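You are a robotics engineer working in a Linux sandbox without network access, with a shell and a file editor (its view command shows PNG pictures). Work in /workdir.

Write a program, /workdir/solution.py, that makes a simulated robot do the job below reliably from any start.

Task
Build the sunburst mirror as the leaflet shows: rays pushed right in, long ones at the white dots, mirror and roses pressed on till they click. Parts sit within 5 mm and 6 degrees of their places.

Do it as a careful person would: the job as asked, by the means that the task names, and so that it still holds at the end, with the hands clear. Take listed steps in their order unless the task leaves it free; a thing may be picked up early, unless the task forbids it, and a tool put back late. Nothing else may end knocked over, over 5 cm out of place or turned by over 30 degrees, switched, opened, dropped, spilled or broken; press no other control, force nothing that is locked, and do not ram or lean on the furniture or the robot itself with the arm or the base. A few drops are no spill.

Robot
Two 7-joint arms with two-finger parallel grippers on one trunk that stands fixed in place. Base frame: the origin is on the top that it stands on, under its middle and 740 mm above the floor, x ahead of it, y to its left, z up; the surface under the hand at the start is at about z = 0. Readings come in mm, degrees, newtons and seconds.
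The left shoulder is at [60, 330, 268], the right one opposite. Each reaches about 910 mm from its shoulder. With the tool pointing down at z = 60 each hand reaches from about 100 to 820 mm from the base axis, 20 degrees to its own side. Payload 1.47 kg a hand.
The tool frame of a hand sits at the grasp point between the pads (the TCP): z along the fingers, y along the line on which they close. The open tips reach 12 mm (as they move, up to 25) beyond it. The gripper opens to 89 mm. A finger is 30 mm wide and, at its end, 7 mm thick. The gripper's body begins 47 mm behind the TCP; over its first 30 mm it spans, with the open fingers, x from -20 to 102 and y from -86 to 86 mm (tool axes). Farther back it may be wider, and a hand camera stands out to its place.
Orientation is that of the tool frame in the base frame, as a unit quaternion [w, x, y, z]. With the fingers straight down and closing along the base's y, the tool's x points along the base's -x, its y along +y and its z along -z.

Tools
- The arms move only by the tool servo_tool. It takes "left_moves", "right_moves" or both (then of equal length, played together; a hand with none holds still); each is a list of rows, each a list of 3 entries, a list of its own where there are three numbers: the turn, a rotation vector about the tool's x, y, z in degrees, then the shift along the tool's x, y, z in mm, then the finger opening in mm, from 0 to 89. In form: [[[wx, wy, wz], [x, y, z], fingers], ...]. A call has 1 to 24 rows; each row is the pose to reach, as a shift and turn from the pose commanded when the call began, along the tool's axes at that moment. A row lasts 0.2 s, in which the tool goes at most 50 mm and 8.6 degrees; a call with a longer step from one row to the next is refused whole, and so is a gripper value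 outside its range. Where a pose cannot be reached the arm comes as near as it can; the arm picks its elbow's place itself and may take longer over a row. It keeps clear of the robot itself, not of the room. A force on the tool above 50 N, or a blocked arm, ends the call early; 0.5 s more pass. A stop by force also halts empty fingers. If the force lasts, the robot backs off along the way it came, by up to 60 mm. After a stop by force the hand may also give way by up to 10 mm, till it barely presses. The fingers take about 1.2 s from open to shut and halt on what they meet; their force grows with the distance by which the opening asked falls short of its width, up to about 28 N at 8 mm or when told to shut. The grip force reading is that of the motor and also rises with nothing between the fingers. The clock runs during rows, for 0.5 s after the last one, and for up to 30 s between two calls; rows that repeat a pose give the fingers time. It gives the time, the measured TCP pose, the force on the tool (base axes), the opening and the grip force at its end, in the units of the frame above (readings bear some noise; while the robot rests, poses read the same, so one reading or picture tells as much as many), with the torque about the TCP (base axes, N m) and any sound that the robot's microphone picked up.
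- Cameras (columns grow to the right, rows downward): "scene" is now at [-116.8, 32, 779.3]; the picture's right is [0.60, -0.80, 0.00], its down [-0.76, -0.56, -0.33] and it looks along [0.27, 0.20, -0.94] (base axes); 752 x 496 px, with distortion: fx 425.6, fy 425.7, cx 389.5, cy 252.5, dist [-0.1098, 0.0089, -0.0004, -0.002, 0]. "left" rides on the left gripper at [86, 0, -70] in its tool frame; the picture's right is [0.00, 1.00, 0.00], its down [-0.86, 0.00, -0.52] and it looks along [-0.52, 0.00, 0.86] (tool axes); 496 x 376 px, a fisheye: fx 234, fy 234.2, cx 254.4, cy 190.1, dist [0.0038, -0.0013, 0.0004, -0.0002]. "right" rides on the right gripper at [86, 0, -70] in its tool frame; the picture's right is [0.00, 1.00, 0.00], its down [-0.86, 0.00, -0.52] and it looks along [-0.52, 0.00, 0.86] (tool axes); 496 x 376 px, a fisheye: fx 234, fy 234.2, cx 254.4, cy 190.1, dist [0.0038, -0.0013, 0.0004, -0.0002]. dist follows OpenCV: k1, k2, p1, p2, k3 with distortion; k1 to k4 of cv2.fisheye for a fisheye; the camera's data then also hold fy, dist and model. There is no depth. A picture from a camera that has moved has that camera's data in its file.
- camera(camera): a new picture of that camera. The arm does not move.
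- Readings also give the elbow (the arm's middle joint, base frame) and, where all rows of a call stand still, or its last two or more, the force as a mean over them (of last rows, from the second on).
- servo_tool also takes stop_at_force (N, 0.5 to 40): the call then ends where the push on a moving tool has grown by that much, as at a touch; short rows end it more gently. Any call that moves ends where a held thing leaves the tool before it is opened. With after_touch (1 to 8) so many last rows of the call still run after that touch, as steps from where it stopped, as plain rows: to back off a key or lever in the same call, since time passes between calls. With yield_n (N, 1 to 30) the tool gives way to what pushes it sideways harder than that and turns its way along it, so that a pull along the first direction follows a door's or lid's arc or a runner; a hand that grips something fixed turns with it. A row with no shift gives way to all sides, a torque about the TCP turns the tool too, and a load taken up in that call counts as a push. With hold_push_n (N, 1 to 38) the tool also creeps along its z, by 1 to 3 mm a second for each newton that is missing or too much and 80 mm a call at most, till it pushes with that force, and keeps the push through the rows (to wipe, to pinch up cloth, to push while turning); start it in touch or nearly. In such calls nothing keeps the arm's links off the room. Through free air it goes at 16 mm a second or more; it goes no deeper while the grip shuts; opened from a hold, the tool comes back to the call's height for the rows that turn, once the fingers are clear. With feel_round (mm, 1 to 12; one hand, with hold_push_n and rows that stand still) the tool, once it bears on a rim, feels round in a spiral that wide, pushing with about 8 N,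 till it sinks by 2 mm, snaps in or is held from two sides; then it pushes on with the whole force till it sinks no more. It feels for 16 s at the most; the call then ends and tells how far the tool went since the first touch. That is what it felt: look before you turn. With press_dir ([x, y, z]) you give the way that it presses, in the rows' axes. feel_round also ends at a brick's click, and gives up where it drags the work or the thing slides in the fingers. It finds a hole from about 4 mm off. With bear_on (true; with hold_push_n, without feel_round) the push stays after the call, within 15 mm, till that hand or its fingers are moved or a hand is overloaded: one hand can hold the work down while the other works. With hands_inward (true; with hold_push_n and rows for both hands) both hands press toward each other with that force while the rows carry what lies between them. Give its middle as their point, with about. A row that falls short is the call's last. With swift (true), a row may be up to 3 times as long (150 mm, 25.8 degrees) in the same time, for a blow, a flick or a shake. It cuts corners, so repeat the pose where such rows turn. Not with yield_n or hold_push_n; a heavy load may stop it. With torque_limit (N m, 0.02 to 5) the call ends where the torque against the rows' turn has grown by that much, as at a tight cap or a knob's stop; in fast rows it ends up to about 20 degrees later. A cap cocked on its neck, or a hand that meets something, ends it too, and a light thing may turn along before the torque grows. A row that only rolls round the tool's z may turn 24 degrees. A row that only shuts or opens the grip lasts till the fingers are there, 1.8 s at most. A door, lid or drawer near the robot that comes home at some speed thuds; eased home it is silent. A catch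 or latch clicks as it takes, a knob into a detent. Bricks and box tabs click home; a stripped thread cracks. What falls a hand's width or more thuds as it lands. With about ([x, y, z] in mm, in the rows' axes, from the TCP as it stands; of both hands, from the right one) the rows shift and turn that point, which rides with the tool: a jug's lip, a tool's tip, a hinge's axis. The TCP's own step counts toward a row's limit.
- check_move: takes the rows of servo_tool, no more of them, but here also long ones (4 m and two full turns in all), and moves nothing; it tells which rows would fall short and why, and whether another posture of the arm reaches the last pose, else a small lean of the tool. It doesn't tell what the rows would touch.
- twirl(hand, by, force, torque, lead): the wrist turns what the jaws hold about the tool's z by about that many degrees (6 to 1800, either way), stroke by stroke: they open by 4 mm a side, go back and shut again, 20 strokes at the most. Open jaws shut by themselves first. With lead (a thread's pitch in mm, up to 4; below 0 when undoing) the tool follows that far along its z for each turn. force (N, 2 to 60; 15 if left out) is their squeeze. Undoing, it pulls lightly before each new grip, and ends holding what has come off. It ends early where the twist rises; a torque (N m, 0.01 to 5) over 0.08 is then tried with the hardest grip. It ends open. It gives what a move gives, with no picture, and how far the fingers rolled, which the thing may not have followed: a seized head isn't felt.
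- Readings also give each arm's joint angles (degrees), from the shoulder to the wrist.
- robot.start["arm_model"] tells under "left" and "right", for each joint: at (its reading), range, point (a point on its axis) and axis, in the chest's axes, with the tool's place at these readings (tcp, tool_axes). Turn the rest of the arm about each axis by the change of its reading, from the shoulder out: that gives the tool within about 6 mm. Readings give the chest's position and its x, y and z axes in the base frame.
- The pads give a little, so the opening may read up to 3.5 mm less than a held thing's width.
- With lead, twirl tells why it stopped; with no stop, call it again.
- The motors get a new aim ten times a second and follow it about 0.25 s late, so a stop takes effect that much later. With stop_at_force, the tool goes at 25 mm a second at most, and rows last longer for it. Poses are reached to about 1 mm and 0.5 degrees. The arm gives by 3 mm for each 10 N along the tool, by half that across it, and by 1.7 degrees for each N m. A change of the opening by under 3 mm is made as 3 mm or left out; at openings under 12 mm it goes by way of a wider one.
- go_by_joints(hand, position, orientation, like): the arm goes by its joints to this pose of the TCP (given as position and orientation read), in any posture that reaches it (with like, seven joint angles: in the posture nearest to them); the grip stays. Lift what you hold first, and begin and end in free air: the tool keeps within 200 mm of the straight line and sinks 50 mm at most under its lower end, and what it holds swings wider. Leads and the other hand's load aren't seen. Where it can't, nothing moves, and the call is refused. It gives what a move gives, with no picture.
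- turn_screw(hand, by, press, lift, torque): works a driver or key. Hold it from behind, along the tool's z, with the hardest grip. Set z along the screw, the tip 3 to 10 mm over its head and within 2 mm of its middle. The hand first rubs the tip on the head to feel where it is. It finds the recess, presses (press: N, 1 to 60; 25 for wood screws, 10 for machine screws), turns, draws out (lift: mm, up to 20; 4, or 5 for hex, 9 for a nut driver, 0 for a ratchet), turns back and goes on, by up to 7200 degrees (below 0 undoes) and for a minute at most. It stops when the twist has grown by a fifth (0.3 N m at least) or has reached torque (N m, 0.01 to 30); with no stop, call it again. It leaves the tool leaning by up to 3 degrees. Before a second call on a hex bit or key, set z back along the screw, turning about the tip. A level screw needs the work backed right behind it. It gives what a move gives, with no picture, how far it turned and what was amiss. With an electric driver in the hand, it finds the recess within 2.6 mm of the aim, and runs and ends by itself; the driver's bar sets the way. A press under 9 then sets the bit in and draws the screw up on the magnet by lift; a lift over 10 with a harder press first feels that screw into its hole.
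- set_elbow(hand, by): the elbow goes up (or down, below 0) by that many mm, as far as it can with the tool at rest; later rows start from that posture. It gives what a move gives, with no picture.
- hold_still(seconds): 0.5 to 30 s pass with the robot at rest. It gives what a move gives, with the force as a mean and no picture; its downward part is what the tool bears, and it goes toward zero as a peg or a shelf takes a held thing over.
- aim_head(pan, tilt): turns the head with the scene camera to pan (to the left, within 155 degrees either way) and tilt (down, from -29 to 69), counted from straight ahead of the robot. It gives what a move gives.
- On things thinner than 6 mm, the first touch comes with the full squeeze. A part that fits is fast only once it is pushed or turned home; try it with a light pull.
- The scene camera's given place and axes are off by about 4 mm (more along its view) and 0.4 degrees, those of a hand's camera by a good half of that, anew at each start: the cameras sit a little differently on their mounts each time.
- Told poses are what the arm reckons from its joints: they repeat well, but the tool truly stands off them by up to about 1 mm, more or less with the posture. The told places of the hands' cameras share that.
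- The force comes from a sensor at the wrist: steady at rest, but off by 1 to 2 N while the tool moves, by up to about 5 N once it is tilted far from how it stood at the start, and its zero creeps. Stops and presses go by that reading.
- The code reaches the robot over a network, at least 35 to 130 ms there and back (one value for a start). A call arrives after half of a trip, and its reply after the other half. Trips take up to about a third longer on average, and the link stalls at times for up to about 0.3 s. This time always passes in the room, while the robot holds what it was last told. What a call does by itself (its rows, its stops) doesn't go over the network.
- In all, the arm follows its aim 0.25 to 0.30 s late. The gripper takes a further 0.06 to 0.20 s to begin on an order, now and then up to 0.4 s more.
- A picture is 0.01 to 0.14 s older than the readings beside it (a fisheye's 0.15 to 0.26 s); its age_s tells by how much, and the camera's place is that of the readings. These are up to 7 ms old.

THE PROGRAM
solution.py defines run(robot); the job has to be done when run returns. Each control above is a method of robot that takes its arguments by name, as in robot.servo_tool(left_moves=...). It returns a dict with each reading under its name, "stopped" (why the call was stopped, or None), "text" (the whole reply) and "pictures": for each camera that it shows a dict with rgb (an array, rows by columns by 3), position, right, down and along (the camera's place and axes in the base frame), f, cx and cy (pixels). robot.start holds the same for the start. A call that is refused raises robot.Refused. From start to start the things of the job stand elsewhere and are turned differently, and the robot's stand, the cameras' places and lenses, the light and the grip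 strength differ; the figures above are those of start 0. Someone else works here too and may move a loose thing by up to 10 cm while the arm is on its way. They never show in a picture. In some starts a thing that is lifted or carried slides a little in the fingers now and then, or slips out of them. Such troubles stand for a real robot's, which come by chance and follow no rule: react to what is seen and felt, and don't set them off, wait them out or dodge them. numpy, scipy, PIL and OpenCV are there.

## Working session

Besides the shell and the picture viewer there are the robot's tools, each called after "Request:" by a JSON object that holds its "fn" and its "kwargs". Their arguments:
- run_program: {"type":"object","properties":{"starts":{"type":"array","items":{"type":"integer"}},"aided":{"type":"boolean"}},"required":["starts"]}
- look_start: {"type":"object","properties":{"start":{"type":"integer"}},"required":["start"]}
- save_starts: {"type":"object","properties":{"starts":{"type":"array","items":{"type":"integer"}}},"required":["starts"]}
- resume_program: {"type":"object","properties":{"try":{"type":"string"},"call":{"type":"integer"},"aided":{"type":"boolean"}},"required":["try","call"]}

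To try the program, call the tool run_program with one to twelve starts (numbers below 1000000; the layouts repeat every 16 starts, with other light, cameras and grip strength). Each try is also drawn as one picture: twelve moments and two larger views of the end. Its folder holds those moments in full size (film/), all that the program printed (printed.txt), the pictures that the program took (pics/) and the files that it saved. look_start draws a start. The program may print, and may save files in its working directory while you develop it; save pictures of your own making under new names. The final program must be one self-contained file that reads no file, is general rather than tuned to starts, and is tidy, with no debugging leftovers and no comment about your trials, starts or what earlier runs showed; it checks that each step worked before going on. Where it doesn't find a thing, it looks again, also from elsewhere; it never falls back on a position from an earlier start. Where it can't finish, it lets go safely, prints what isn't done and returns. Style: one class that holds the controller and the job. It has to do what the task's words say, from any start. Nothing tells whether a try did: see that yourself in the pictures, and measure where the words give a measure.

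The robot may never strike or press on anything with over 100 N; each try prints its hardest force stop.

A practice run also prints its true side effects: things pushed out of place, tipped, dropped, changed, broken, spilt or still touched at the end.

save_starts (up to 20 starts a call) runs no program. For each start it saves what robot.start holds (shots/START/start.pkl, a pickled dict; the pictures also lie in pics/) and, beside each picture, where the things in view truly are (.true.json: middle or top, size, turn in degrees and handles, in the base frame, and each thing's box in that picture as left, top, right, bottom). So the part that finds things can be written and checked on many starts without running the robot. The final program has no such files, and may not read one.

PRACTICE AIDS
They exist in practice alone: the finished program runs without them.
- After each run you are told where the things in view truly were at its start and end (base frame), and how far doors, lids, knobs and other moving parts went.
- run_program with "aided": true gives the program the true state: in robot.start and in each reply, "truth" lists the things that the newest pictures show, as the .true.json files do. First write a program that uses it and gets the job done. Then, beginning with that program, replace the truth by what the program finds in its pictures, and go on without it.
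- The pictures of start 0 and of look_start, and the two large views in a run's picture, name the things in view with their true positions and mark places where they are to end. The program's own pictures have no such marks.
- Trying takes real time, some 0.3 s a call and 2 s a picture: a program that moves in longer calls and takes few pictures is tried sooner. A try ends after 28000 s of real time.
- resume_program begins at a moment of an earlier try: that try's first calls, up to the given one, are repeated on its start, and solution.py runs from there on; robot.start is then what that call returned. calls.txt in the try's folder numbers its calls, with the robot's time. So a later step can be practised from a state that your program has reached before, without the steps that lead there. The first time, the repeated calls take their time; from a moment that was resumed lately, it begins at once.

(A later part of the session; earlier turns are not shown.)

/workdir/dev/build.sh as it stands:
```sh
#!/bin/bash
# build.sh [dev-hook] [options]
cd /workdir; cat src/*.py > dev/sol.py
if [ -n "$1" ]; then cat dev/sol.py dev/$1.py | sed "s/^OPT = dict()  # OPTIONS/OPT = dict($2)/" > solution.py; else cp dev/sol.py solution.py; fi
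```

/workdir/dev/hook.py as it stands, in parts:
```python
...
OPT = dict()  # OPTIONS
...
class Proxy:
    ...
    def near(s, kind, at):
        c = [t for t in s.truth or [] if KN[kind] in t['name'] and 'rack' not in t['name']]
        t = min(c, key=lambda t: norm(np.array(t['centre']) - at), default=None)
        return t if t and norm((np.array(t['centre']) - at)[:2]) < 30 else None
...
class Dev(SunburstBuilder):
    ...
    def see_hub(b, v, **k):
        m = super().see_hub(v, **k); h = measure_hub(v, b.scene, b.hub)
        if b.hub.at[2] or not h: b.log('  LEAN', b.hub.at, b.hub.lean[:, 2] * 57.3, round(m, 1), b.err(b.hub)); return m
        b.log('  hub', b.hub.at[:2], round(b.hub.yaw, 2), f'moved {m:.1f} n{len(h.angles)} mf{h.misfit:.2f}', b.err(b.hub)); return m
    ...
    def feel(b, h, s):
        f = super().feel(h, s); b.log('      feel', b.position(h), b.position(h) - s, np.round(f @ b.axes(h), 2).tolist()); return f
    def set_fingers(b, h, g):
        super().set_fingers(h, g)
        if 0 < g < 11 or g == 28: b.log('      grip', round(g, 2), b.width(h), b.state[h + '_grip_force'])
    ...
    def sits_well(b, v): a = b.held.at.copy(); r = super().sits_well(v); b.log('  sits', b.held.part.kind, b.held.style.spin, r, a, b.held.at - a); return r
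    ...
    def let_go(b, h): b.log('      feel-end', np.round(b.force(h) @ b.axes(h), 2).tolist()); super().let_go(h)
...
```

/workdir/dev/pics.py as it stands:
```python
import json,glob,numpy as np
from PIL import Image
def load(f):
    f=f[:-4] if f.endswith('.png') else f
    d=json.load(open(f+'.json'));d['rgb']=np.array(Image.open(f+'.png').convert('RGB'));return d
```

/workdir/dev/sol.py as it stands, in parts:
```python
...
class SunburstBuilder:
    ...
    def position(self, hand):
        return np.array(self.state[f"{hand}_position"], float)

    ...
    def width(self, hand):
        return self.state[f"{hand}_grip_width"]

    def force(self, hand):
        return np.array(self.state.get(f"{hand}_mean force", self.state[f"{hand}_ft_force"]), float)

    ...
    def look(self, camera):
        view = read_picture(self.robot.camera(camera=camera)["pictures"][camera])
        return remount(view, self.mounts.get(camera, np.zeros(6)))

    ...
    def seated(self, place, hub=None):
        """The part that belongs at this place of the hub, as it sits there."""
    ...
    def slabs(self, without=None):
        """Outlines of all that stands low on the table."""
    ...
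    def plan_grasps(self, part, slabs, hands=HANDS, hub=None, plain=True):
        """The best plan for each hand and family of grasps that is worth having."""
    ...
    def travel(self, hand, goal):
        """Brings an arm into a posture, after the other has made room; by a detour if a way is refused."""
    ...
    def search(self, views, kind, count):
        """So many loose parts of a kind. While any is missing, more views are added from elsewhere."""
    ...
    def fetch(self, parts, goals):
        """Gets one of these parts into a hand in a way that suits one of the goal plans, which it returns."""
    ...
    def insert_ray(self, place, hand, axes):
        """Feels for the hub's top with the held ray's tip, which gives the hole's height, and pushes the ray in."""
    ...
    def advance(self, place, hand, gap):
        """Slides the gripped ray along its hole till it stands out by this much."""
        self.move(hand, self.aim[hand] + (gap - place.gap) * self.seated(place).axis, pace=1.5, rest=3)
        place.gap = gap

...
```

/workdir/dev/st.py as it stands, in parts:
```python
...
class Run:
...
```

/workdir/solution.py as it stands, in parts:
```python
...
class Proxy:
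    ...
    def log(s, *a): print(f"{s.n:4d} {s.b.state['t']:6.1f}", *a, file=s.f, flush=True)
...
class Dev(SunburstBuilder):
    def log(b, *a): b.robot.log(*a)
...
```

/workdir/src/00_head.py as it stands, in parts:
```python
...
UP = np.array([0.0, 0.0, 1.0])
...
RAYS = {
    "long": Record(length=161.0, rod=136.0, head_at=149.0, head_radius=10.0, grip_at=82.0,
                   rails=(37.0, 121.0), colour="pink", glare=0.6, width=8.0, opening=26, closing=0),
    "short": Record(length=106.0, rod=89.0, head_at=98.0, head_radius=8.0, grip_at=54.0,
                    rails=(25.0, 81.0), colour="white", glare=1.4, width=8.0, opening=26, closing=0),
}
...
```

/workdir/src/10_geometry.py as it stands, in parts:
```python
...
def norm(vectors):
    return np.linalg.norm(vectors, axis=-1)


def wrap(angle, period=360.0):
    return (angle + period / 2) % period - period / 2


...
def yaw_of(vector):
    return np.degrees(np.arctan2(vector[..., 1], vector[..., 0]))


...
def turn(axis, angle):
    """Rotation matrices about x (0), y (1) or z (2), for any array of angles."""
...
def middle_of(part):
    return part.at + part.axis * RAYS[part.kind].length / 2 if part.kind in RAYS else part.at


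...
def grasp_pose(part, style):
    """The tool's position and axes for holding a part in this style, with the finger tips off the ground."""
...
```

```bash
cd /workdir && cat > /tmp/q1.py <<'EOF'
import sys,re,glob,numpy as np
for d in sorted(glob.glob('/workdir/runs/'+sys.argv[1]+'_*')):
    L=[l[12:].strip() for l in open(d+'/log.txt',errors='ignore')];out=[];cur=None
    for l in L:
        m=re.match(r'(FIT|PUSH|SETHUB) (\S+) (\S+) ?(\S*)',l)
        if m: cur=[m[1][0]+(m[2][0]+m[3] if m[1]!='SETHUB' else '')+(f'({m[4]})' if m[1]=='PUSH' else ''),None,None,False];out.append(cur)
        m=re.match(r'hub \[(.*?)\] (\S+)',l)
        if m and cur:
            p=np.array([*m[1].split(),m[2]],float)
            if not cur[3]: cur[1]=p
            elif cur[2] is None: cur[2]=p
        if l.startswith('feel-end') and cur and cur[1] is not None: cur[3]=True
    print(d[-2:],' '.join(c[0]+('' if c[2] is None or c[1] is None else (lambda e:f':{np.hypot(*e[:2]):.0f}/{abs(e[2]):.0f}' if np.hypot(*e[:2])>2 or abs(e[2])>1 else '')(c[2]-c[1])) for c in out));print()
EOF
dev/py /tmp/q1.py 030
```

```text
32 S:544/13 Fl0 Fl60 Pl0(2.1) Fl120 Fl180 Fl180 Fl240:2/1 Pl240(2.6) Fl300:4/0 Pl300(4.1) Fs30 Fs90 Fs150 Fs210 Fs270 Fs330 Fm0 Pl120(2.3) Fr60 Fr180 Fr300

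33 S:511/27 Fl0 Fl60 Fl120 Fl180 Fl240 Fl300 Pl60(3.3) Pl0(1.3) Fs30 Fs90:2/0 Fs150 Fs210 Fs270 Fs330:2/0 Fm0 Fm0:3/0 Pl120(3.1) Pl60(4.7) Ps90(3.3):3/0 Fr60 Fr180 Fr300 Pl0(2.8) Pl60(1.7)

34 S:595/9 Fl0 Fl60 Fl120 Fl180 Fl240 Fl300 Fs30 Fs90:8/0 Pl120(6.8) Pl60(6.3) Ps90(7.3) Fs150 Fs210 Fs270 Fs330 Pl180(3.1) Pl120(3.5) Fm0 Fr60 Fr180 Pl180(3.8) Pl240(3.9):2/0 Ps210(4.4) Fr300

35 S:453/19 Fl0 Fl60 Fl120 Fl180 Fl240 Fl300 Fs30 Fs90:8/0 Pl60(10.4) Pl120(9.9):2/0 Pl120(5.0) Ps90(13.1) Fs150 Fs210 Fs270 Fs330 Fm0 Fr60 Pl60(3.3) Fr180 Pl120(3.3) Fr300 Fr300 Pl180(2.3)

36 S:675/25 Fl0 Fl60 Fl120 Fl180:2/0 Fl240:2/0 Fl300:3/1 Fs30 Fs90 Fs150 Fs210 Fs270:4/0 Ps270(2.6):2/1 Fs330:2/1 Pl300(5.8) Pl240(7.5):3/0 Fm0 Fr60 Fr180 Fr300:2/1 Ps210(3.2)

37 S:551/29 Fl0 Fl60 Fl120:3/0 Fl180 Fl240 Fl300 Fs30:3/1 Pl60(3.8) Pl0(2.2):2/0 Fs90 Fs150 Fs210 Fs270 Fs330:4/0 Ps330(2.7) Ps30(3.7) Pl0(3.4) Pl60(3.3) Pl120(1.8) Fm0 Fr0 Fr120:2/1 Pl120(2.6) Ps30(4.5) Fr240

39 S:505/7 Fl0 Fl60 Fl120 Fl180 Fl240 Fl300 Fs30 Fs90:10/0 Pl120(9.6) Pl60(10.3) Ps90(11.1) Fs150 Fs210 Fs270 Fs330 Fm0 Fr60 Pl120(3.6) Fr180 Fr300 Pl60(3.1) Ps30(3.0) Ps90(3.5)

41 S:463/17 Fl0 Fl60:2/0 Fl120:2/0 Fl180:3/0 Fl240:2/1 Fl300 Pl180(4.2):4/0 Fs30 Fs90:8/0 Pl60(7.0):2/0 Pl120(6.9) Ps90(6.5):2/0 Fs150 Fs210 Fs270:2/1 Fs330 Fm0 Fr60 Fr180 Fr300

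42 S:505/14 Fl0 Fl60 Fl120 Fl180 Fl240:3/0 Fl300 Fs30:2/1 Fs90:8/0 Pl60(7.3) Pl120(7.6) Ps90(10.0) Ps30(5.3) S:11/0 Pl240(10.5) Pl300(6.3) Pl0(3.0) S:3/2 Ps90(3.3):2/0 Fs150 Fs210 Fs270:2/0 Fs330 Fm0 Fr60 Fr180:2/0 Fr300

45 S S:631/12 Fl0 Fl60 Fl120 Fl180 Fl240 Fl300 Fs30 Fs90 Fs150 Fs210:7/1 Pl180(6.3) Pl240(7.0) Ps210(7.6) Fs270 Fs330 Fm0 Fr60 Fr180 Pl240(3.9) Fr300 Pl300(3.8)

46 S:469/2 Fl0 Fl60 Fl120 Fl180 Fl240:2/1 Pl240(3.1) Pl180(2.2) Fl300 Fs30 Fs90 Fs150 Fs210 Fs270 Fs330 Fm0 Fr0 Fr120 Fr240 Pl120(1.4)

47 S S:623/29 Fl0:2/1 S:5/1 Fl60 Fl120:3/1 Fl180 Fl240:2/0 Fl300:3/0 Pl0(2.4):2/0 Pl60(1.8) Fs30:2/0 Fs90:3/1 Pl0(2.8):2/0 Pl60(3.0) S:6/5 Fs150:3/0 Fs210:2/0 Fs270:3/0 Fs330 Fm0 Pl120(3.5) Pl60(3.4):2/0 Ps30(3.4) Fr0 Fr120 Pl0(3.1):2/0 Fr240 Pl240(1.3):2/0 Pl300(2.4):3/0
```

```bash
cd /workdir && for s in 34 35 39; do awk '/FIT short 30/{p=1} /PUSH/{if(p&&q)exit} /FIT short 90/{q=1} p' runs/030_start$s/log.txt | cut -c1-170; echo; done; awk '/FIT short 210/{p=1} /PUSH/{if(p)exit} p' runs/030_start45/log.txt | cut -c1-170; dev/py /tmp/q1.py 027 | grep -o -E "^[0-9t]+ |F[ls][0-9]+:([5-9]|1[0-9])/[0-9]" | tr '\n' ' '
```

```text
 351  681.9 FIT short 30
 351  681.9  take short right [ 190.7 -569.4   18. ] [0, 0, 0, 0] 25
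 356  693.3   part short [ 191.  -569.7   18. ] moved 1.0 mf-1.4 
 361  701.1  lay short right [ 228.  -116.     6.2] 16
 366  711.0       feel-end [-0.08, -0.03, 0.3]
 368  713.9  take short left [ 228.  -116.     6.2] [0, 0, 0, 0] 13
 376  729.2   part short [ 230.2 -115.2    6.1] moved 2.4 mf-1.3 
 384  743.8   hub [355.6 327.8] 32.81 moved 0.4 n6 mf0.35 
 384  743.8   sits short 0 True [52.9  0.  20.7] [-0.7  0.  -0. ]
 386  749.2       feel [406.8 427.1  49.6] [ 0.  -0.1 -0.4] [0.18, 0.61, -0.01]
 387  750.7       feel [406.5 427.3  48.6] [-0.3  0.1 -0.5] [0.08, 0.59, 0.03]
 388  752.1       feel [406.7 427.4  47.6] [-0.1  0.2 -0.6] [0.11, 0.58, -0.01]
 389  753.6       feel [406.8 427.4  47.6] [0.  0.2 0.3] [0.12, 0.58, -0.0]
 390  755.0       feel [406.9 427.4  47.1] [0.1 0.2 0.7] [-0.07, 0.51, -1.34]
 390  755.0   touch 0.49
 392  759.5       feel [411.4 435.8  32.9] [-0.2  0.  -1.1] [-0.04, 0.59, 0.12]
 394  764.4       feel [404.3 421.9  33.5] [-0.5 -0.5  0.2] [-0.24, 0.56, 0.17]
 395  765.8       feel [404.4 421.9  32.9] [-0.4 -0.5  0.2] [-0.5, 0.42, -0.9]
 396  768.5       feel-end [-0.88, 0.69, -2.57]
 401  777.6   hub [355.7 327.1] 32.67 moved 0.9 n6 mf0.41 
 401  777.6   inspect l0:0.2/2 l60:0.6/2 l120:-0.0 l180:1.7/2 l240:0.6/2 l300:1.8 s30:-0.6
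 401  777.6 FIT short 90
 401  777.6  take short right [ 155.7 -550.4   18. ] [0, 15, 0, 0] 29
 406  788.1   part short [ 157.2 -550.8   18. ] moved 2.2 mf-0.6 
 411  796.1  lay short right [ 212.  -100.     6.2] 14
 416  807.6       feel-end [-0.21, 0.05, -0.05]
 418  810.6  take short left [ 212.  -100.     6.2] [0, 0, 0, 0] 26
 427  827.0   part short [ 213.2 -100.2    6.1] moved 1.5 mf-2.6 
 436  839.9   hub [355.4 326.7] 32.65 moved 0.5 n6 mf0.38 
 436  839.9   sits short 0 True [54.2  0.  20.2] [-0.1  0.   0. ]
 438  845.3       feel [294.5 421.4  49. ] [ 0.1 -1.   0.3] [-0.61, 0.24, 0.08]
 439  846.8       feel [294.9 422.5  48.1] [0.5 0.1 0.3] [-0.6, 0.22, 0.27]
 440  848.2       feel [294.9 422.5  47. ] [0.5 0.1 0.1] [-0.59, 0.22, 0.23]
 441  849.7       feel [295.1 422.5  46.3] [0.7 0.1 0.3] [-0.86, 0.34, -1.05]
 441  849.7   touch 0.08
 444  857.8       feel [297.2 417.5  32.5] [ 0.1 -0.2  0.6] [-0.64, 0.44, 0.23]
 445  859.3       feel [297.2 417.5  32. ] [ 0.1 -0.2  0.7] [-1.16, 0.73, -1.73]
 446  862.0       feel-end [-2.08, 0.5, -3.63]
 451  870.6   hub [360.  320.5] 32.8 moved 7.9 n6 mf0.27 
 453  873.8   hub [359.9 320.7] 32.84 moved 0.3 n6 mf0.66 
 453  873.8    judge long 60 (True, np.False_, np.float64(5.676521817733962)) (np.float64(5.676521817733962), np.float64(2.9982222145130453))
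 455  876.4   hub [359.7 320.5] 32.71 moved 0.5 n6 mf0.53 
 455  876.4    judge long 60 (True, np.False_, np.float64(5.3125441312108315)) (np.float64(5.3125441312108315), np.float64(2.5461383582427297))
 455  876.4    judge long 120 (True, np.False_, np.float64(7.781268157253259)) (np.float64(7.781268157253259), np.float64(-1.738106357854716))
 457  879.1   hub [359.6 320.5] 32.86 moved 0.2 n5 mf0.22 
 457  879.1    judge long 120 (True, np.False_, np.float64(6.826737462036577)) (np.float64(6.826737462036577), np.float64(-1.8902911485055354))
 459  884.8   hub [360.2 320.6] 32.87 moved 0.6 n5 mf0.18 
 459  884.8   inspect l0:0.3/3 l60:5.3/3 l120:6.8/-2 l180:1.6/-2 l240:-0.3 l300:1.1/2 s30:0.9 s90:5.9

 295  570.5 FIT short 30
 295  570.5  take short right [ -50.7 -547.8   18. ] [0, 0, 0, 0] 62
 300  579.6   part short [ -50.  -547.3   18. ] moved 1.0 mf-1.3 
 310  594.1   hub [ 360.4 -563.5] 32.93 moved 0.8 n6 mf0.19 
 310  594.1   sits short 0 True [53.7  0.  17.2] [0.9 0.  0. ]
 312  600.3       feel [ 412.3 -461.7   46.2] [-0.   0.3 -0.4] [0.57, -0.05, -0.85]
 313  601.7       feel [ 412.2 -461.5   45.3] [-0.1  0.5 -0.4] [0.66, -0.07, -0.95]
 314  603.1       feel [ 412.2 -461.5   45.3] [-0.1  0.5  0.5] [0.71, -0.02, -0.9]
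 315  604.5       feel [ 412.3 -461.5   44.1] [-0.   0.5  0.2] [0.54, -0.05, -0.89]
 316  606.0       feel [ 412.4 -461.6   43.7] [0.1 0.4 0.7] [0.76, 0.33, -2.93]
 316  606.0   touch 0.9
 319  613.7       feel [ 409.5 -466.3   30. ] [-0.4  0.4  0.1] [0.56, -0.16, -1.15]
 320  615.1       feel [ 409.7 -466.4   29.7] [-0.2  0.3  0.3] [0.4, 0.5, -3.6]
 321  616.5       feel [ 409.6 -466.5   29.9] [-0.3  0.2 -0.2] [0.61, 0.09, -2.16]
 322  619.1       feel-end [0.0, 0.2, -1.08]
 327  628.5   hub [ 360.7 -562.9] 32.81 moved 0.8 n6 mf0.30 
 327  628.5   inspect l0:0.1 l60:2.4 l120:1.1 l180:0.8 l240:-0.4 l300:0.9 s30:-0.2
 327  628.5 FIT short 90
 327  628.5  take short right [ -10.3 -544.1   18. ] [0, 0, 0, 0] 57
 330  634.1   part short [ -10.5 -545.1   18. ] moved 1.1 mf-1.5 
 337  647.1   hub [ 360.6 -563.7] 32.93 moved 1.0 n6 mf0.06 
 337  647.1   sits short 0 True [54.3  0.  17.2] [0.6 0.  0. ]
 339  652.6       feel [ 299.9 -468.    46.5] [1.  0.6 0.5] [0.36, 0.39, -0.91]
 340  654.0       feel [ 300.  -468.2   45.3] [1.1 0.4 0.2] [0.42, 0.5, -0.92]
 341  655.5       feel [ 299.7 -467.9   44.3] [0.8 0.7 0.1] [0.39, 0.52, -1.0]
 342  656.9       feel [ 299.7 -467.9   44.3] [0.8 0.7 1. ] [0.37, 0.58, -1.03]
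 343  658.3       feel [ 299.4 -468.    44. ] [0.5 0.6 1.6] [0.89, -0.03, -3.65]
 343  658.3   touch 1.12
 346  666.0       feel [ 301.3 -471.6   31. ] [-0.1  0.7  1. ] [0.23, 0.54, -0.99]
 347  667.4       feel [ 301.3 -471.5   29.9] [-0.1  0.8  0.5] [0.27, 0.46, -1.24]
 348  668.9       feel [ 301.3 -471.6   29.9] [-0.1  0.7  1. ] [0.33, 0.42, -1.11]
 349  670.3       feel [ 301.5 -471.6   29.7] [0.1 0.7 1.3] [-0.13, 0.53, -3.46]
 350  672.9       feel-end [-1.05, 0.24, -4.19]
 355  682.1   hub [ 365.2 -570.8] 33.24 moved 8.9 n6 mf0.19 
 357  684.8   hub [ 365.5 -571.1] 33.26 moved 0.4 n6 mf0.73 
 357  684.8    judge long 60 (True, np.False_, np.float64(11.349408810843695)) (np.float64(11.349408810843695), np.float64(0.8253299424107781))
 359  687.4   hub [ 365.3 -571. ] 32.99 moved 0.5 n6 mf0.65 
 359  687.4    judge long 60 (True, np.False_, np.float64(10.367647359114187)) (np.float64(10.367647359114187), np.float64(0.5092344176619893))
 359  687.4    judge long 120 (True, np.False_, np.float64(10.187470942431114)) (np.float64(10.187470942431114), np.float64(-3.344689070992871))
 361  690.1   hub [ 365.1 -571.5] 33.07 moved 0.6 n5 mf0.19 
 361  690.1    judge long 120 (True, np.False_, np.float64(9.06679511522226)) (np.float64(9.06679511522226), np.float64(-3.7367010518715023))
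 363  695.1   hub [ 365.5 -571.1] 33.32 moved 0.8 n6 mf0.19 
 363  695.1   inspect l0:1.5/3 l60:10.4 l120:9.1/-4 l180:0.4/-2 l240:-0.3 l300:1.2/2 s30:1.6 s90:9.9

 262  482.0 FIT short 30
 262  482.0  take short right [349.8  34.3  18. ] [0, 0, 0, 0] 16
 266  490.4   part short [348.3  31.4  18. ] moved 3.5 mf-1.7 
 275  506.1   hub [ -22.2 -746.4] 0.39 moved 0.5 n6 mf0.32 
 275  506.1   sits short 0 True [54.3 -0.  17.3] [-0.4  0.   0. ]
 277  512.4       feel [  75.6 -689.9   45.9] [ 0.1  0.2 -0.1] [0.14, 0.41, -0.09]
 278  513.9       feel [  75.6 -689.9   45.1] [ 0.1  0.2 -0. ] [0.21, 0.41, -0.08]
 279  515.3       feel [  75.6 -690.1   44.2] [ 0.1  0.  -0. ] [-0.11, 0.42, -0.21]
 280  516.7       feel [  75.6 -690.3   44. ] [ 0.1 -0.2  0.7] [-0.04, 0.53, -2.21]
 280  516.7   touch 1.37
 283  524.6       feel [  70.7 -691.8   30.7] [-0.1 -0.   0.4] [0.12, 0.37, 0.31]
 284  526.1       feel [  70.7 -691.8   29.8] [-0.1 -0.   0.3] [-0.03, 0.54, -0.69]
 285  528.7       feel-end [-0.94, 0.51, -3.37]
 290  537.7   hub [ -22.3 -746.9] 0.02 moved 0.9 n6 mf0.41 
 290  537.7   inspect l0:0.9 l60:0.6 l120:0.4 l180:0.4/2 l240:-0.0/2 l300:1.7 s30:0.7
 290  537.7 FIT short 90
 290  537.7  take short right [309.7  21.3  18. ] [0, 0, 0, 0] 27
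 294  547.6   part short [309.2  21.7  18. ] moved 1.2 mf-1.5 
 305  566.0   hub [ -22.7 -747.1] 0.13 moved 0.6 n6 mf0.31 
 305  566.0   sits short 0 True [53.6  0.  16.7] [ 1.3  0.  -0. ]
 307  571.5       feel [ -22.1 -633.4   45. ] [ 1.1 -0.4 -0.7] [-0.05, 0.51, 0.2]
 308  573.0       feel [ -22.3 -633.5   44.1] [ 0.9 -0.5 -0.7] [-0.23, 0.24, 0.35]
 309  574.5       feel [ -22.3 -633.5   44.1] [ 0.9 -0.5  0.2] [-0.27, 0.18, 0.35]
 310  576.0       feel [ -22.8 -633.8   43.1] [ 0.4 -0.8  0.1] [-0.66, 0.03, -2.16]
 310  576.0   touch 0.84
 313  584.0       feel [ -22.8 -638.2   29.4] [ 0.1 -0.   0.3] [-0.41, 0.5, 0.39]
 314  585.5       feel [ -22.9 -638.3   28.8] [ 0.  -0.1  0.4] [-0.66, 0.74, -0.9]
 315  588.1       feel-end [-1.58, 0.19, -3.36]
 320  597.1   hub [ -21.9 -756.6] 0.17 moved 9.6 n6 mf0.25 
 323  603.7   hub [ -21.5 -756.5] 0.18 moved 0.4 n5 mf0.14 
 323  603.7    judge long 60 (True, np.False_, np.float64(9.590807859179)) (np.float64(9.590807859179), np.float64(3.7082341089001956))
 325  606.3   hub [ -22.6 -757.4] 0.09 moved 1.5 n5 mf0.21 
 325  606.3    judge long 60 (True, np.False_, np.float64(8.712027043242859)) (np.float64(8.712027043242859), np.float64(3.622638924743689))
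 325  606.3    judge long 120 (True, np.False_, np.float64(10.835831400940044)) (np.float64(10.835831400940044), np.float64(-0.977372731267028))
 327  613.2   hub [ -22.  -757.4] 0.07 moved 0.6 n6 mf0.66 
 327  613.2    judge long 120 (True, np.False_, np.float64(9.645575670481481)) (np.float64(9.645575670481481), np.float64(-0.9895244322483274))
 329  616.9   hub [ -21.6 -757. ] 0.01 moved 0.7 n6 mf0.68 
 329  616.9   inspect l0:1.1/3 l60:8.7/4 l120:9.6 l180:0.5/-2 l240:-0.3 l300:1.3/2 s30:1.7 s90:9.6

 454  877.4 FIT short 210
 454  877.4  take short left [279.1 629.4  18. ] [0, 0, 0, 0] 34
 457  885.0   part short [278.6 629.   18. ] moved 0.7 mf-1.9 
 467  899.6   hub [ 47.2 723.7] 54.8 moved 0.5 n6 mf0.39 
 467  899.6   sits short 0 True [53.9  0.  16.9] [0.8 0.  0. ]
 469  905.1       feel [ 36.9 610.1  46. ] [ 0.3 -0.   0.7] [-0.63, 0.48, 0.15]
 470  906.5       feel [ 36.9 610.1  44.9] [ 0.3 -0.   0.5] [-0.85, 0.5, 0.11]
 471  908.0       feel [ 37.  609.9  43.8] [ 0.4 -0.2  0.3] [-0.88, 0.24, -0.09]
 472  909.5       feel [ 37.  610.2  43.4] [0.4 0.1 0.8] [-0.61, 0.06, -2.14]
 472  909.5   touch 0.92
 475  917.2       feel [ 37.6 615.7  30.2] [0.2 0.2 0.7] [-0.6, 0.4, 0.4]
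 476  919.5       feel [ 37.7 615.5  29.6] [0.3 0.  0.7] [-0.84, 0.29, -0.71]
 477  922.1       feel-end [-2.53, 0.46, -3.45]
 482  931.4   hub [ 47.6 730.4] 54.22 moved 7.4 n6 mf0.15 
 485  936.9   hub [ 48.1 730.4] 54.35 moved 0.6 n5 mf0.24 
 487  940.4   hub [ 47.7 731.2] 54.42 moved 0.9 n5 mf0.11 
 487  940.4    judge long 180 (True, np.False_, np.float64(6.48702862394476)) (np.float64(6.48702862394476), np.float64(1.9752131889196975))
 489  943.2   hub [ 47.9 730.4] 54.13 moved 1.1 n6 mf0.47 
 489  943.2    judge long 180 (True, np.False_, np.float64(6.323981163369457)) (np.float64(6.323981163369457), np.float64(1.7224366729978464))
 489  943.2    judge long 240 (True, np.False_, np.float64(6.9527862845885595)) (np.float64(6.9527862845885595), np.float64(-1.785324212910241))
 491  950.3   hub [ 47.5 730. ] 54.25 moved 0.6 n5 mf0.20 
 491  950.3    judge long 240 (True, np.False_, np.float64(5.417647936691641)) (np.float64(5.417647936691641), np.float64(-1.7999080560424854))
 491  950.3   inspect l0:-0.1/-2 l60:0.6/3 l120:0.5/3 l180:6.3/2 l240:5.4/-2 l300:1.1/-2 s30:0.0 s90:-0.1/2 s150:1.1 s210:6.4
14  16  Fl0:5/0 Fs330:6/1 20  21  22  Fs30:7/0 Fs90:10/0 24  Fs270:8/0 26  27  Fs150:5/1 28  29  31  t8  Fs270:9/0 
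```

```bash
cd /workdir && cat > /tmp/q2.py <<'EOF'
import sys;sys.path.insert(0,'/workdir/dev')
from st import *
np.set_printoptions(precision=1,suppress=True,linewidth=200)
E=collections.defaultdict(list);J=[]
for d in sorted(glob.glob('/workdir/runs/02[237]_*')):
    try: R=Run(d.split('/')[-1])
    except Exception: continue
    T=[(n,[t for t in o['truth'] if 'hub' in t['name']]) for n,o in R.R.items() if o.get('truth')];T=[(n,t[0]) for n,t in T if t]
    ev=[(n,re.match(r'(FIT|PUSH) (\w+) (\d+) ?(\S*)',l)) for n,l in R.L if re.match('FIT|PUSH|SETHUB|TROUBLE',l)]+[(10**6,None)]
    for (n,m),(n2,m2) in zip(ev,ev[1:]):
        if not m: continue
        ll=[l for k,l in R.L if n<k<=n2];hl=[l for l in ll if l.startswith('hub')];il=[l for l in ll if l.startswith('inspect')]
        if not hl or not il: continue
        yaw=float(re.match(r'hub \[.*?\] (\S+)',hl[0])[1])+int(m[3]);a=[t for k,t in T if k<=n][-1];b=[t for k,t in T if k<=n2][-1]
        dv=(np.array(b['centre'])-a['centre'])@turn(2,yaw);g=re.search(m[2][0]+m[3]+r':([-\d.]+)\S*?\(([-\d.]+)',il[0])
        if norm(dv)>20: continue
        rel=round((yaw-a['yaw'])%360/30)*30%360
        E[m[1],m[2]].append((-dv[0],abs(dv[1]),abs(wrap(b['yaw']-a['yaw'])),float(g[2]) if g else np.nan,rel,float(m[4] or 0)))
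for k,e in E.items():
    e=np.array(e);print(k,len(e));
    for j,nm in enumerate(['along','side','yaw','gap']): print('   ',nm,np.nanpercentile(e[:,j],[5,25,50,75,90,98]),np.nanmean(e[:,j]).round(2))
    if k[1] in RAYS: print('    big',[(int(r[4]),round(r[0]),r[5]) for r in e.tolist() if r[0]>2.6])
EOF
dev/py /tmp/q2.py
```

```text
('FIT', 'long') 186
 along [0 0 0.7 1 1.5 3.7] 0.84
 side [0 0 0.2 0.6 0.9 1.2] 0.33
 yaw [0 0 0 1 1 1] 0.33
 gap [-0.5 0.2 0.7 1.2 2 3.8] 0.95
 big [(240, 3, 0.0), (120, 4, 0.0), (180, 18, 0.0), (0, 3, 0.0), (60, 8, 0.0), (0, 3, 0.0), (240, 3, 0.0), (60, 4, 0.0), (0, 4, 0.0), (0, 3, 0.0)]
('PUSH', 'long') 179
 along [-0.3 -0 0 -0 0.7 1.1] 0.12
 side [0 0 0 0.7 1 1.4] 0.31
 yaw [0 0 0 0 1 1] 0.16
 gap [-0.2 1.2 2.1 3.4 4.6 8 ] 2.48
 big [(240, 4, 3.2)]
('FIT', 'short') 156
 along [-0 -0 0.8 1.2 2.2 7.2] 1.18
 side [0 0 0.3 0.7 1 1.3] 0.42
 yaw [0 0 0 1 1 1] 0.29
 gap [-0.4 0.1 0.5 1.1 2.4 7 ] 0.98
 big [(30, 3, 0.0), (30, 7, 0.0), (30, 6, 0.0), (30, 8, 0.0), (150, 4, 0.0), (30, 5, 0.0), (30, 6, 0.0), (30, 3, 0.0), (30, 6, 0.0), (30, 7, 0.0), (90, 11, 0.0), (30, 7, 0.0), (30, 5, 0.0), (30, 3, 0.0), (30, 9, 0.0)]
('PUSH', 'short') 44
 along [-0.2 -0 0.5 1 1.6 2.3] 0.61
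 side [0 0 0.2 0.6 0.9 1.4] 0.38
 yaw [0 0 0 0 1 1] 0.18
 gap [-0.6 0.1 1.1 3 4.4 7.1] 1.81
 big [(90, 3, 11.0)]
('FIT', 'mirror') 24
 along [-1.4 -0 0 0.6 0.9 1.2] 0.11
 side [0 0.4 0.9 1.3 1.8 2.5] 0.87
 yaw [0 0 0 0 0.7 1 ] 0.12
 gap [0 0 0 0 0 0] 0.0
('FIT', 'rose') 67
 along [-0.6 -0 0.6 1.1 1.8 2.2] 0.59
 side [0 0 0.5 0.8 1 1.5] 0.5
 yaw [0 0 0 0 1 1] 0.16
 gap [0.3 0.8 1 1.1 1.6 1.7] 0.96
```

```bash
cd /workdir && sed -i 's/02\[237\]_/027_/' /tmp/q2.py && dev/py /tmp/q2.py | grep -A4 PUSH; cat > /tmp/q3.py <<'EOF'
import sys;sys.path.insert(0,'/workdir/dev')
from st import *
np.set_printoptions(precision=1,suppress=True,linewidth=200)
for d in sorted(glob.glob('/workdir/runs/'+sys.argv[1]+'_*')):
    R=Run(d.split('/')[-1]);o=[]
    ev=[(n,re.match(r'(PUSH) (\w+) (\d+) ?(\S*)',l)) for n,l in R.L if re.match('FIT|PUSH|SETHUB|TROUBLE',l)]+[(10**6,None)]
    for (n,m),(n2,m2) in zip(ev,ev[1:]):
        if not m: continue
        il=[l for k,l in R.L if n<k<=n2 and l.startswith('inspect')];pl=[l for k,l in R.L if k<=n and l.startswith('inspect')]
        if il: o.append(m[2][0]+re.search(m[2][0]+m[3]+r':(\S+)',pl[-1])[1]+'>'+re.search(m[2][0]+m[3]+r':(\S+)',il[0])[1])
    print(d[-2:],*o)
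EOF
dev/py /tmp/q3.py 027; dev/py /tmp/q3.py 030
```

```text
('PUSH', 'short') 23
 along [0 -0 0.8 1.2 1.7 2.6] 0.83
 side [0 0 0.2 0.8 0.9 1.4] 0.43
 yaw [0 0 0 0 1 1] 0.22
 gap [-0.7 -0.1 0.1 0.4 0.8 1.6] 0.19
--
('PUSH', 'long') 51
 along [-0.5 -0 0 0.6 0.8 1.2] 0.25
 side [0 0 0 0.8 1 1.2] 0.38
 yaw [0 0 0 0 1 1] 0.18
 gap [-0.3 0.1 0.6 1.2 1.5 2.1] 0.65
14 s3.4(3.6,10)>0.3(0.1,10) l2.8/2(3.7,11)>0.6(1.5,11)
16 l3.4(3.5,11)>0.2(0.5,11) l4.6(5.3,11)>0.4(1.4,11) l3.2/-2(2.5,11)>-0.8(-0.4,11) s8.5(8.1,10)>0.6(0.1,10) s4.3/2(4.2,10)>0.4(0.1,10)
20 s2.3(1.9,11)>1.1(1.2,11)
21 l2.3/-3(2.8,11)>-0.1(0.7,11) l2.2/-2(2.1,11)>-0.5(-0.2,11) l1.9/-3(2.6,11)>0.5(1.9,11)
22 l5.7/-3(6.7,11)>-0.1(0.6,11) l7.8(7.0,11)>-0.7(-0.6,11) s7.2(6.2,10)>0.5(0.1,10) l9.3/2(9.5,11)>-0.1(0.5,11) l9.7/-4(9.7,11)>-0.5(0.2,11) s11.0(9.9,10)>2.4(2.0,10) s5.0(4.2,10)>0.3(0.8,10) l4.4(5.0,11)>-0.2(0.3,11) l4.7(3.7,11)>-0.6(-0.3,11) s4.0(3.2,10)>0.0(0.1,10) l2.3/2(3.4,11)>0.2(1.2,11) s4.6(4.2,10)>0.3(-0.7,10)
24 l6.6/4(6.1,11)>0.5(0.6,11) l3.5(3.6,11)>-0.1(0.2,11) l3.4(4.1,11)>-0.1(0.7,11) l3.8/-3(2.7,11)>-0.3(0.1,11) l8.2/-3(8.2,11)>-0.1(0.7,11) l8.0(7.3,11)>0.1(-0.3,11) l2.7/-3(2.8,11)>0.7(0.3,11) s8.5(7.8,10)>0.8(0.0,10) l2.5/-2(2.3,11)>-0.1(0.3,11) l3.6/-2(3.8,11)>0.5(1.3,11) s3.7/-2(3.0,10)>0.9(-0.3,10) l3.1/-2(3.0,11)>0.3(0.5,11) s3.6(2.1,10)>0.5(0.3,10) l2.5/3(2.9,11)>1.1(1.2,11) l4.2(3.3,11)>0.0(-0.2,11) s4.2(3.0,10)>1.0(0.2,10) l2.8/-2(3.8,11)>-0.2(0.3,11)
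26 s2.7(1.0,10)>1.0(0.7,10) l4.9/-2(6.3,11)>0.8(1.4,11) l5.8/-2(5.0,11)>-1.2/-2(0.9,11) s2.8/-2(2.7,10)>0.4(-0.1,10) l3.5(3.1,11)>0.8(-0.8,11) s3.7(2.0,10)>1.0(0.0,10) s3.6(3.4,10)>0.3/-2(-0.1,10) l3.4(4.3,11)>0.5/-2(1.2,11) l3.0(3.5,11)>1.4(2.1,11)
27 l6.5(7.2,11)>0.0(0.2,11) s4.2(3.0,10)>0.1(0.0,10) s3.6(3.8,10)>0.9(0.6,10) l3.0/2(3.4,11)>1.0(1.3,11) l3.9/2(4.0,11)>-0.0(0.0,11) l3.5(4.5,11)>-0.4(-0.3,11) s4.7(4.0,10)>0.3(0.0,10)
28 l3.0/2(4.2,11)>0.3(0.1,11) l2.6/3(1.6,11)>-0.5(0.0,11) l3.5(3.6,11)>0.3(0.7,11) l-0.5/3(0.2,11)>-0.4(0.7,11) s3.8(3.4,10)>-0.1(0.7,10)
29 l2.5(3.7,11)>0.3(1.2,11) l3.3/-2(4.0,11)>0.7(1.8,11)
31
t8 l2.5(3.3,11)>0.1(0.1,11) l1.4/3(1.6,11)>1.0(0.8,11) l3.2/-2(4.1,11)>4.2(4.8,13) l4.8(4.4,11)>-0.7(-0.3,11) l5.6(4.8,13)>0.5(1.7,11) l4.7/-3(4.0,11)>-0.3(0.8,11) l7.5(7.9,11)>0.7(1.0,11) l3.9/-3(4.1,11)>-0.5(-0.3,11) s10.0(8.4,10)>0.6(-0.8,10) l4.0/-2(4.2,11)>0.4(0.8,11) s3.5(3.0,10)>0.7(-0.6,10)
32 l2.1/3>0.0 l2.6>0.0 l4.1>0.3 l2.3/-3>0.5
33 l3.3>0.1 l1.3/3>0.8 l3.1>0.4 l4.7>0.1 s3.3>-0.2 l2.8/3>1.5 l1.7/3>0.1
34 l6.8/-2>0.1 l6.3/3>-0.1 s7.3>0.8 l3.1/-2>0.7 l3.5/2>-0.1 l3.8>1.1 l3.9/-2>-0.4 s4.4>0.2
35 l10.4>-0.3 l9.9/-3>5.0 l5.0>0.1 s13.1>0.2 l3.3>-0.5 l3.3/-2>-0.2 l2.3/-2>0.5
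36 s2.6>1.7 l5.8/-3>0.3 l7.5/-2>0.3 s3.2>0.4
37 l3.8>0.1 l2.2/3>1.1 s2.7>0.4 s3.7>0.2 l3.4/-2>0.5 l3.3/-2>-0.1 l1.8/-3>-0.3 l2.6/-3>-0.1 s4.5>0.6
39 l9.6>0.6 l10.3/3>0.5 s11.1>0.2 l3.6>0.8 l3.1>-0.1 s3.0/2>0.3 s3.5>0.4
41 l4.2>-0.7 l7.0>0.0 l6.9/-3>0.3 s6.5>0.7
42 l7.3>-0.0 l7.6/-2>0.1 s10.0>0.7 s5.3>0.8 l10.5>0.0 l6.3>0.1 l3.0/-3>-0.0 s3.3>0.6
45 l6.3/2>-0.1 l7.0/-2>-0.5 s7.6>1.2 l3.9/3>0.1 l3.8>0.5
46 l3.1>0.2 l2.2/2>-0.1 l1.4/3>-0.2
47 l2.4/-3>0.2 l1.8/-3>0.4 l2.8/-3>1.1 l3.0/-3>0.1/-2 l3.5>-0.2 l3.4/-2>0.0 s3.4>0.1 l3.1/2>0.5 l1.3/3>0.1 l2.4/3>0.2
```

```bash
cd /workdir && dev/py /tmp/fd.py 027 | tail -4; cat dev/hook.py > dev/exp.py; cat >> dev/exp.py <<'EOF'
class Dev(Dev):
    def work(b):
        place = b.places[7]; assert place.angle == 90
        goals = b.plan_grasps(b.seated(place), b.slabs(without=b.hub), hub=b.hub)
        goal = b.fetch([p for p in b.loose if p.kind == 'short'], goals); hand = goal.hand
        b.travel(hand, goal.joints); view = b.look(hand); b.see_hub(view); b.sits_well(view)
        b.insert_ray(place, hand, grasp_pose(b.seated(place), goal.style)[1])
        return False
    def tr(b, hand, place, free, tag):
        b.look(hand); s = b.seated(place); H = b.robot.near('hub', b.hub.at); r = b.robot.near('short', middle_of(s) + place.gap * s.axis)
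        print(tag, 'gap', round(place.gap, 1), 'F', np.round((b.force(hand) - free) @ turn(2, yaw_of(s.axis)), 2).tolist(), 'z', b.position(hand)[2], 'w', b.width(hand), H and H['centre'], r and (r['centre'], r['tilt'], r['yaw']))
    def slide_in(b, place, hand, free):
        b.advance(place, hand, 10); b.tr(hand, place, free, 'in')
        V = OPT['v']
        if 'r' in V: b.set_fingers(hand, 18); b.set_fingers(hand, 0); b.feel(hand, b.aim[hand]); b.tr(hand, place, free, 'regrip')
        for _ in range(0 if 'n' in V else 5):
            load = (b.force(hand) - free)[2]
            if 0.4 < load < 2.8: break
            b.feel(hand, b.aim[hand] + np.clip(0.45 * (load - 1.4), -1, 1) * UP)
        b.tr(hand, place, free, 'bear')
        for g in (8, 6, 4, 2, 0): b.advance(place, hand, g); b.tr(hand, place, free, 'adv')
        b.set_fingers(hand, 18); b.tr(hand, place, free, 'open'); b.let_go(hand)
    def finish(b): pass
EOF
dev/build.sh exp "troubles=0,cap=1500,run='030_start35',call=327,v=''"
```

```text
('l', True) 118 [-1.7 -1.1 -0.5 0 0.5] 0.52
('l', False) 743 [-1.6 -0.9 0.1 1 1.8] 0.75
('s', True) 89 [-0.8 -0.4 0.3 1 1.7] 0.54
('s', False) 576 [-1 -0.3 0.4 1.1 1.7] 0.59
```

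Request:
{"fn": "resume_program", "kwargs": {"try": "030_start35", "call": 327, "aided": true}}

```text
start 35: the program ran to its end; ended at 679 s after 35 calls; force stops 0; side effects: none; picture: runs/031_start35/film.png
truly, at the start (base frame, mm): sunburst hub middle [245.0, -122.0, 16.0], turned -167.0 degrees; long rosebud ray middle [-19.0, 165.0, 18.0], turned 95.0 degrees; long rosebud ray middle [21.0, 169.0, 18.0], turned 95.0 degrees; long rosebud ray middle [61.0, 172.0, 18.0], turned 95.0 degrees; long rosebud ray middle [101.0, 175.0, 18.0], turned 95.0 degrees; long rosebud ray middle [141.0, 179.0, 18.0], turned 95.0 degrees; long rosebud ray middle [181.0, 182.0, 18.0], turned 95.0 degrees; short pearl ray middle [-51.0, -548.0, 18.0], turned -85.0 degrees; short pearl ray middle [-11.0, -545.0, 18.0], turned -85.0 degrees; short pearl ray middle [29.0, -541.0, 18.0], turned -85.0 degrees; short pearl ray middle [69.0, -538.0, 18.0], turned -85.0 degrees; short pearl ray middle [109.0, -534.0, 18.0], turned -85.0 degrees; short pearl ray middle [148.0, -531.0, 18.0], turned -85.0 degrees; round gilt mirror middle [231.0, -359.0, 6.0], turned 73.0 degrees; pink paper rose middle [237.0, 53.0, 15.0], turned -105.0 degrees; pink paper rose middle [282.0, 129.0, 15.0], turned -170.0 degrees
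truly, at the end (base frame, mm): sunburst hub middle [348.0, -548.0, 16.0], turned 83.0 degrees; long rosebud ray middle [475.0, -621.0, 7.0], turned -25.0 degrees; long rosebud ray middle [468.0, -493.0, 11.0], turned 26.0 degrees; long rosebud ray middle [240.0, -644.0, 7.0], turned -147.0 degrees; long rosebud ray middle [361.0, -412.0, 11.0], turned 86.0 degrees; long rosebud ray middle [242.0, -467.0, 11.0], turned 143.0 degrees; long rosebud ray middle [371.0, -692.0, 7.0], turned -88.0 degrees; short pearl ray middle [412.0, -478.0, 19.0], turned 67.0 degrees; short pearl ray middle [309.0, -453.0, 10.0], turned 112.0 degrees; short pearl ray middle [29.0, -541.0, 18.0], turned -85.0 degrees; short pearl ray middle [69.0, -538.0, 18.0], turned -85.0 degrees; short pearl ray middle [109.0, -535.0, 18.0], turned -85.0 degrees; short pearl ray middle [148.0, -531.0, 18.0], turned -85.0 degrees; round gilt mirror middle [231.0, -359.0, 6.0], turned 73.0 degrees; pink paper rose middle [237.0, 53.0, 15.0], turned -105.0 degrees; pink paper rose middle [282.0, 129.0, 15.0], turned -170.0 degrees
in gap 10 F [-0.07, 0.21, 0.11] z 29.2 w 7.9 [345.0, -542.0, 16.0] ([305.0, -444.0, 12.0], 0, 112.0)
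bear gap 10 F [0.41, 0.42, 2.57] z 28.7 w 7.9 [345.0, -542.0, 16.0] ([306.0, -444.0, 12.0], 1, 112.0)
adv gap 8 F [1.66, 0.08, 2.82] z 29.0 w 7.9 [345.0, -543.0, 16.0] ([306.0, -445.0, 12.0], 1, 112.0)
adv gap 6 F [1.24, 0.34, 3.14] z 28.8 w 7.9 [346.0, -545.0, 16.0] ([307.0, -448.0, 12.0], 1, 112.0)
adv gap 4 F [1.52, 0.71, 3.4] z 28.9 w 7.9 [347.0, -545.0, 16.0] ([308.0, -449.0, 12.0], 1, 112.0)
adv gap 2 F [1.3, 0.23, 3.21] z 28.7 w 7.9 [348.0, -547.0, 16.0] ([309.0, -451.0, 12.0], 1, 112.0)
adv gap 0 F [1.48, 0.35, 3.56] z 28.9 w 7.9 [348.0, -548.0, 16.0] ([309.0, -453.0, 12.0], 1, 112.0)
open gap 0 F [0.21, 0.29, 0.85] z 27.9 w 17.5 [348.0, -548.0, 16.0] ([309.0, -453.0, 10.0], 3, 112.0)
calls 362 real 92 cpu 3
```

```bash
cd /workdir && dev/build.sh exp "troubles=0,cap=1500,run='030_start35',call=327,v='r'"
```

```text
(no output)
```

Request:
{"fn": "resume_program", "kwargs": {"try": "030_start35", "call": 327, "aided": true}}

```text
start 35: the program ran to its end; ended at 687 s after 42 calls; force stops 0; side effects: none; picture: runs/032_start35/film.png
truly, at the start (base frame, mm): sunburst hub middle [245.0, -122.0, 16.0], turned -167.0 degrees; long rosebud ray middle [-19.0, 165.0, 18.0], turned 95.0 degrees; long rosebud ray middle [21.0, 169.0, 18.0], turned 95.0 degrees; long rosebud ray middle [61.0, 172.0, 18.0], turned 95.0 degrees; long rosebud ray middle [101.0, 175.0, 18.0], turned 95.0 degrees; long rosebud ray middle [141.0, 179.0, 18.0], turned 95.0 degrees; long rosebud ray middle [181.0, 182.0, 18.0], turned 95.0 degrees; short pearl ray middle [-51.0, -548.0, 18.0], turned -85.0 degrees; short pearl ray middle [-11.0, -545.0, 18.0], turned -85.0 degrees; short pearl ray middle [29.0, -541.0, 18.0], turned -85.0 degrees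; short pearl ray middle [69.0, -538.0, 18.0], turned -85.0 degrees; short pearl ray middle [109.0, -534.0, 18.0], turned -85.0 degrees; short pearl ray middle [148.0, -531.0, 18.0], turned -85.0 degrees; round gilt mirror middle [231.0, -359.0, 6.0], turned 73.0 degrees; pink paper rose middle [237.0, 53.0, 15.0], turned -105.0 degrees; pink paper rose middle [282.0, 129.0, 15.0], turned -170.0 degrees
truly, at the end (base frame, mm): sunburst hub middle [346.0, -543.0, 16.0], turned 82.0 degrees; long rosebud ray middle [473.0, -620.0, 7.0], turned -26.0 degrees; long rosebud ray middle [466.0, -489.0, 11.0], turned 26.0 degrees; long rosebud ray middle [239.0, -641.0, 7.0], turned -145.0 degrees; long rosebud ray middle [360.0, -412.0, 11.0], turned 85.0 degrees; long rosebud ray middle [243.0, -466.0, 11.0], turned 144.0 degrees; long rosebud ray middle [369.0, -686.0, 7.0], turned -87.0 degrees; short pearl ray middle [409.0, -476.0, 19.0], turned 64.0 degrees; short pearl ray middle [309.0, -452.0, 10.0], turned 112.0 degrees; short pearl ray middle [29.0, -541.0, 18.0], turned -85.0 degrees; short pearl ray middle [69.0, -538.0, 18.0], turned -85.0 degrees; short pearl ray middle [109.0, -534.0, 18.0], turned -85.0 degrees; short pearl ray middle [148.0, -531.0, 18.0], turned -85.0 degrees; round gilt mirror middle [231.0, -359.0, 6.0], turned 73.0 degrees; pink paper rose middle [237.0, 53.0, 15.0], turned -105.0 degrees; pink paper rose middle [282.0, 129.0, 15.0], turned -170.0 degrees
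in gap 10 F [-0.11, 0.04, -0.01] z 30.2 w 7.9 [345.0, -542.0, 16.0] ([305.0, -443.0, 13.0], 0, 112.0)
regrip gap 10 F [-0.08, 0.12, 0.11] z 30.1 w 7.9 [345.0, -542.0, 16.0] ([305.0, -443.0, 10.0], 3, 112.0)
bear gap 10 F [0.33, 0.68, 3.05] z 30.0 w 7.9 [345.0, -542.0, 16.0] ([305.0, -443.0, 10.0], 3, 112.0)
adv gap 8 F [1.8, 0.99, 3.79] z 30.1 w 7.9 [345.0, -542.0, 16.0] ([306.0, -445.0, 10.0], 3, 112.0)
adv gap 6 F [1.48, 0.62, 3.59] z 30.1 w 7.9 [345.0, -543.0, 16.0] ([307.0, -446.0, 10.0], 3, 112.0)
adv gap 4 F [1.27, 0.24, 3.52] z 30.1 w 7.9 [346.0, -543.0, 16.0] ([308.0, -448.0, 10.0], 3, 112.0)
adv gap 2 F [1.05, -0.12, 3.31] z 30.1 w 7.9 [346.0, -543.0, 16.0] ([308.0, -450.0, 10.0], 3, 112.0)
adv gap 0 F [1.47, -0.03, 3.32] z 30.5 w 7.9 [346.0, -543.0, 16.0] ([309.0, -452.0, 10.0], 3, 112.0)
open gap 0 F [0.04, 0.15, 0.96] z 28.6 w 18.0 [346.0, -543.0, 16.0] ([309.0, -452.0, 10.0], 3, 112.0)
calls 369 real 83 cpu 3
```

```bash
cd /workdir && dev/build.sh exp "troubles=0,cap=1500,run='030_start35',call=327,v='n'"
```

```text
(no output)
```

Request:
{"fn": "resume_program", "kwargs": {"try": "030_start35", "call": 327, "aided": true}}

```text
start 35: the program ran to its end; ended at 676 s after 33 calls; force stops 0; side effects: none; picture: runs/033_start35/film.png
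truly, at the start (base frame, mm): sunburst hub middle [245.0, -122.0, 16.0], turned -167.0 degrees; long rosebud ray middle [-19.0, 165.0, 18.0], turned 95.0 degrees; long rosebud ray middle [21.0, 169.0, 18.0], turned 95.0 degrees; long rosebud ray middle [61.0, 172.0, 18.0], turned 95.0 degrees; long rosebud ray middle [101.0, 175.0, 18.0], turned 95.0 degrees; long rosebud ray middle [141.0, 179.0, 18.0], turned 95.0 degrees; long rosebud ray middle [181.0, 182.0, 18.0], turned 95.0 degrees; short pearl ray middle [-51.0, -548.0, 18.0], turned -85.0 degrees; short pearl ray middle [-11.0, -545.0, 18.0], turned -85.0 degrees; short pearl ray middle [29.0, -541.0, 18.0], turned -85.0 degrees; short pearl ray middle [69.0, -538.0, 18.0], turned -85.0 degrees; short pearl ray middle [109.0, -534.0, 18.0], turned -85.0 degrees; short pearl ray middle [148.0, -531.0, 18.0], turned -85.0 degrees; round gilt mirror middle [231.0, -359.0, 6.0], turned 73.0 degrees; pink paper rose middle [237.0, 53.0, 15.0], turned -105.0 degrees; pink paper rose middle [282.0, 129.0, 15.0], turned -170.0 degrees
truly, at the end (base frame, mm): sunburst hub middle [345.0, -543.0, 16.0], turned 82.0 degrees; long rosebud ray middle [473.0, -620.0, 7.0], turned -26.0 degrees; long rosebud ray middle [466.0, -489.0, 11.0], turned 25.0 degrees; long rosebud ray middle [239.0, -641.0, 7.0], turned -145.0 degrees; long rosebud ray middle [359.0, -412.0, 11.0], turned 85.0 degrees; long rosebud ray middle [243.0, -466.0, 11.0], turned 144.0 degrees; long rosebud ray middle [369.0, -686.0, 7.0], turned -87.0 degrees; short pearl ray middle [409.0, -476.0, 19.0], turned 63.0 degrees; short pearl ray middle [309.0, -453.0, 10.0], turned 112.0 degrees; short pearl ray middle [29.0, -541.0, 18.0],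 turned -85.0 degrees; short pearl ray middle [69.0, -538.0, 18.0], turned -85.0 degrees; short pearl ray middle [109.0, -534.0, 18.0], turned -85.0 degrees; short pearl ray middle [149.0, -531.0, 18.0], turned -85.0 degrees; round gilt mirror middle [231.0, -359.0, 6.0], turned 73.0 degrees; pink paper rose middle [237.0, 53.0, 15.0], turned -105.0 degrees; pink paper rose middle [282.0, 129.0, 15.0], turned -170.0 degrees
in gap 10 F [-0.09, 0.34, 0.0] z 29.6 w 7.9 [345.0, -542.0, 16.0] ([305.0, -444.0, 13.0], 0, 112.0)
bear gap 10 F [-0.09, 0.34, 0.0] z 29.6 w 7.9 [345.0, -542.0, 16.0] ([305.0, -444.0, 13.0], 0, 112.0)
adv gap 8 F [-0.12, 0.43, -0.05] z 29.2 w 7.9 [345.0, -542.0, 16.0] ([306.0, -446.0, 13.0], 0, 112.0)
adv gap 6 F [-0.15, 0.41, 0.16] z 29.3 w 7.9 [345.0, -542.0, 16.0] ([307.0, -447.0, 13.0], 0, 112.0)
adv gap 4 F [-0.15, 0.25, 0.11] z 29.4 w 7.9 [345.0, -542.0, 16.0] ([307.0, -449.0, 13.0], 0, 112.0)
adv gap 2 F [-0.2, 0.15, 0.15] z 29.3 w 7.9 [345.0, -542.0, 16.0] ([308.0, -451.0, 13.0], 0, 112.0)
adv gap 0 F [0.66, -0.12, 0.33] z 29.5 w 7.9 [345.0, -543.0, 16.0] ([309.0, -453.0, 13.0], 0, 112.0)
open gap 0 F [0.29, 0.01, 0.22] z 29.5 w 17.5 [345.0, -543.0, 16.0] ([309.0, -453.0, 10.0], 3, 112.0)
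calls 360 real 61 cpu 3
```

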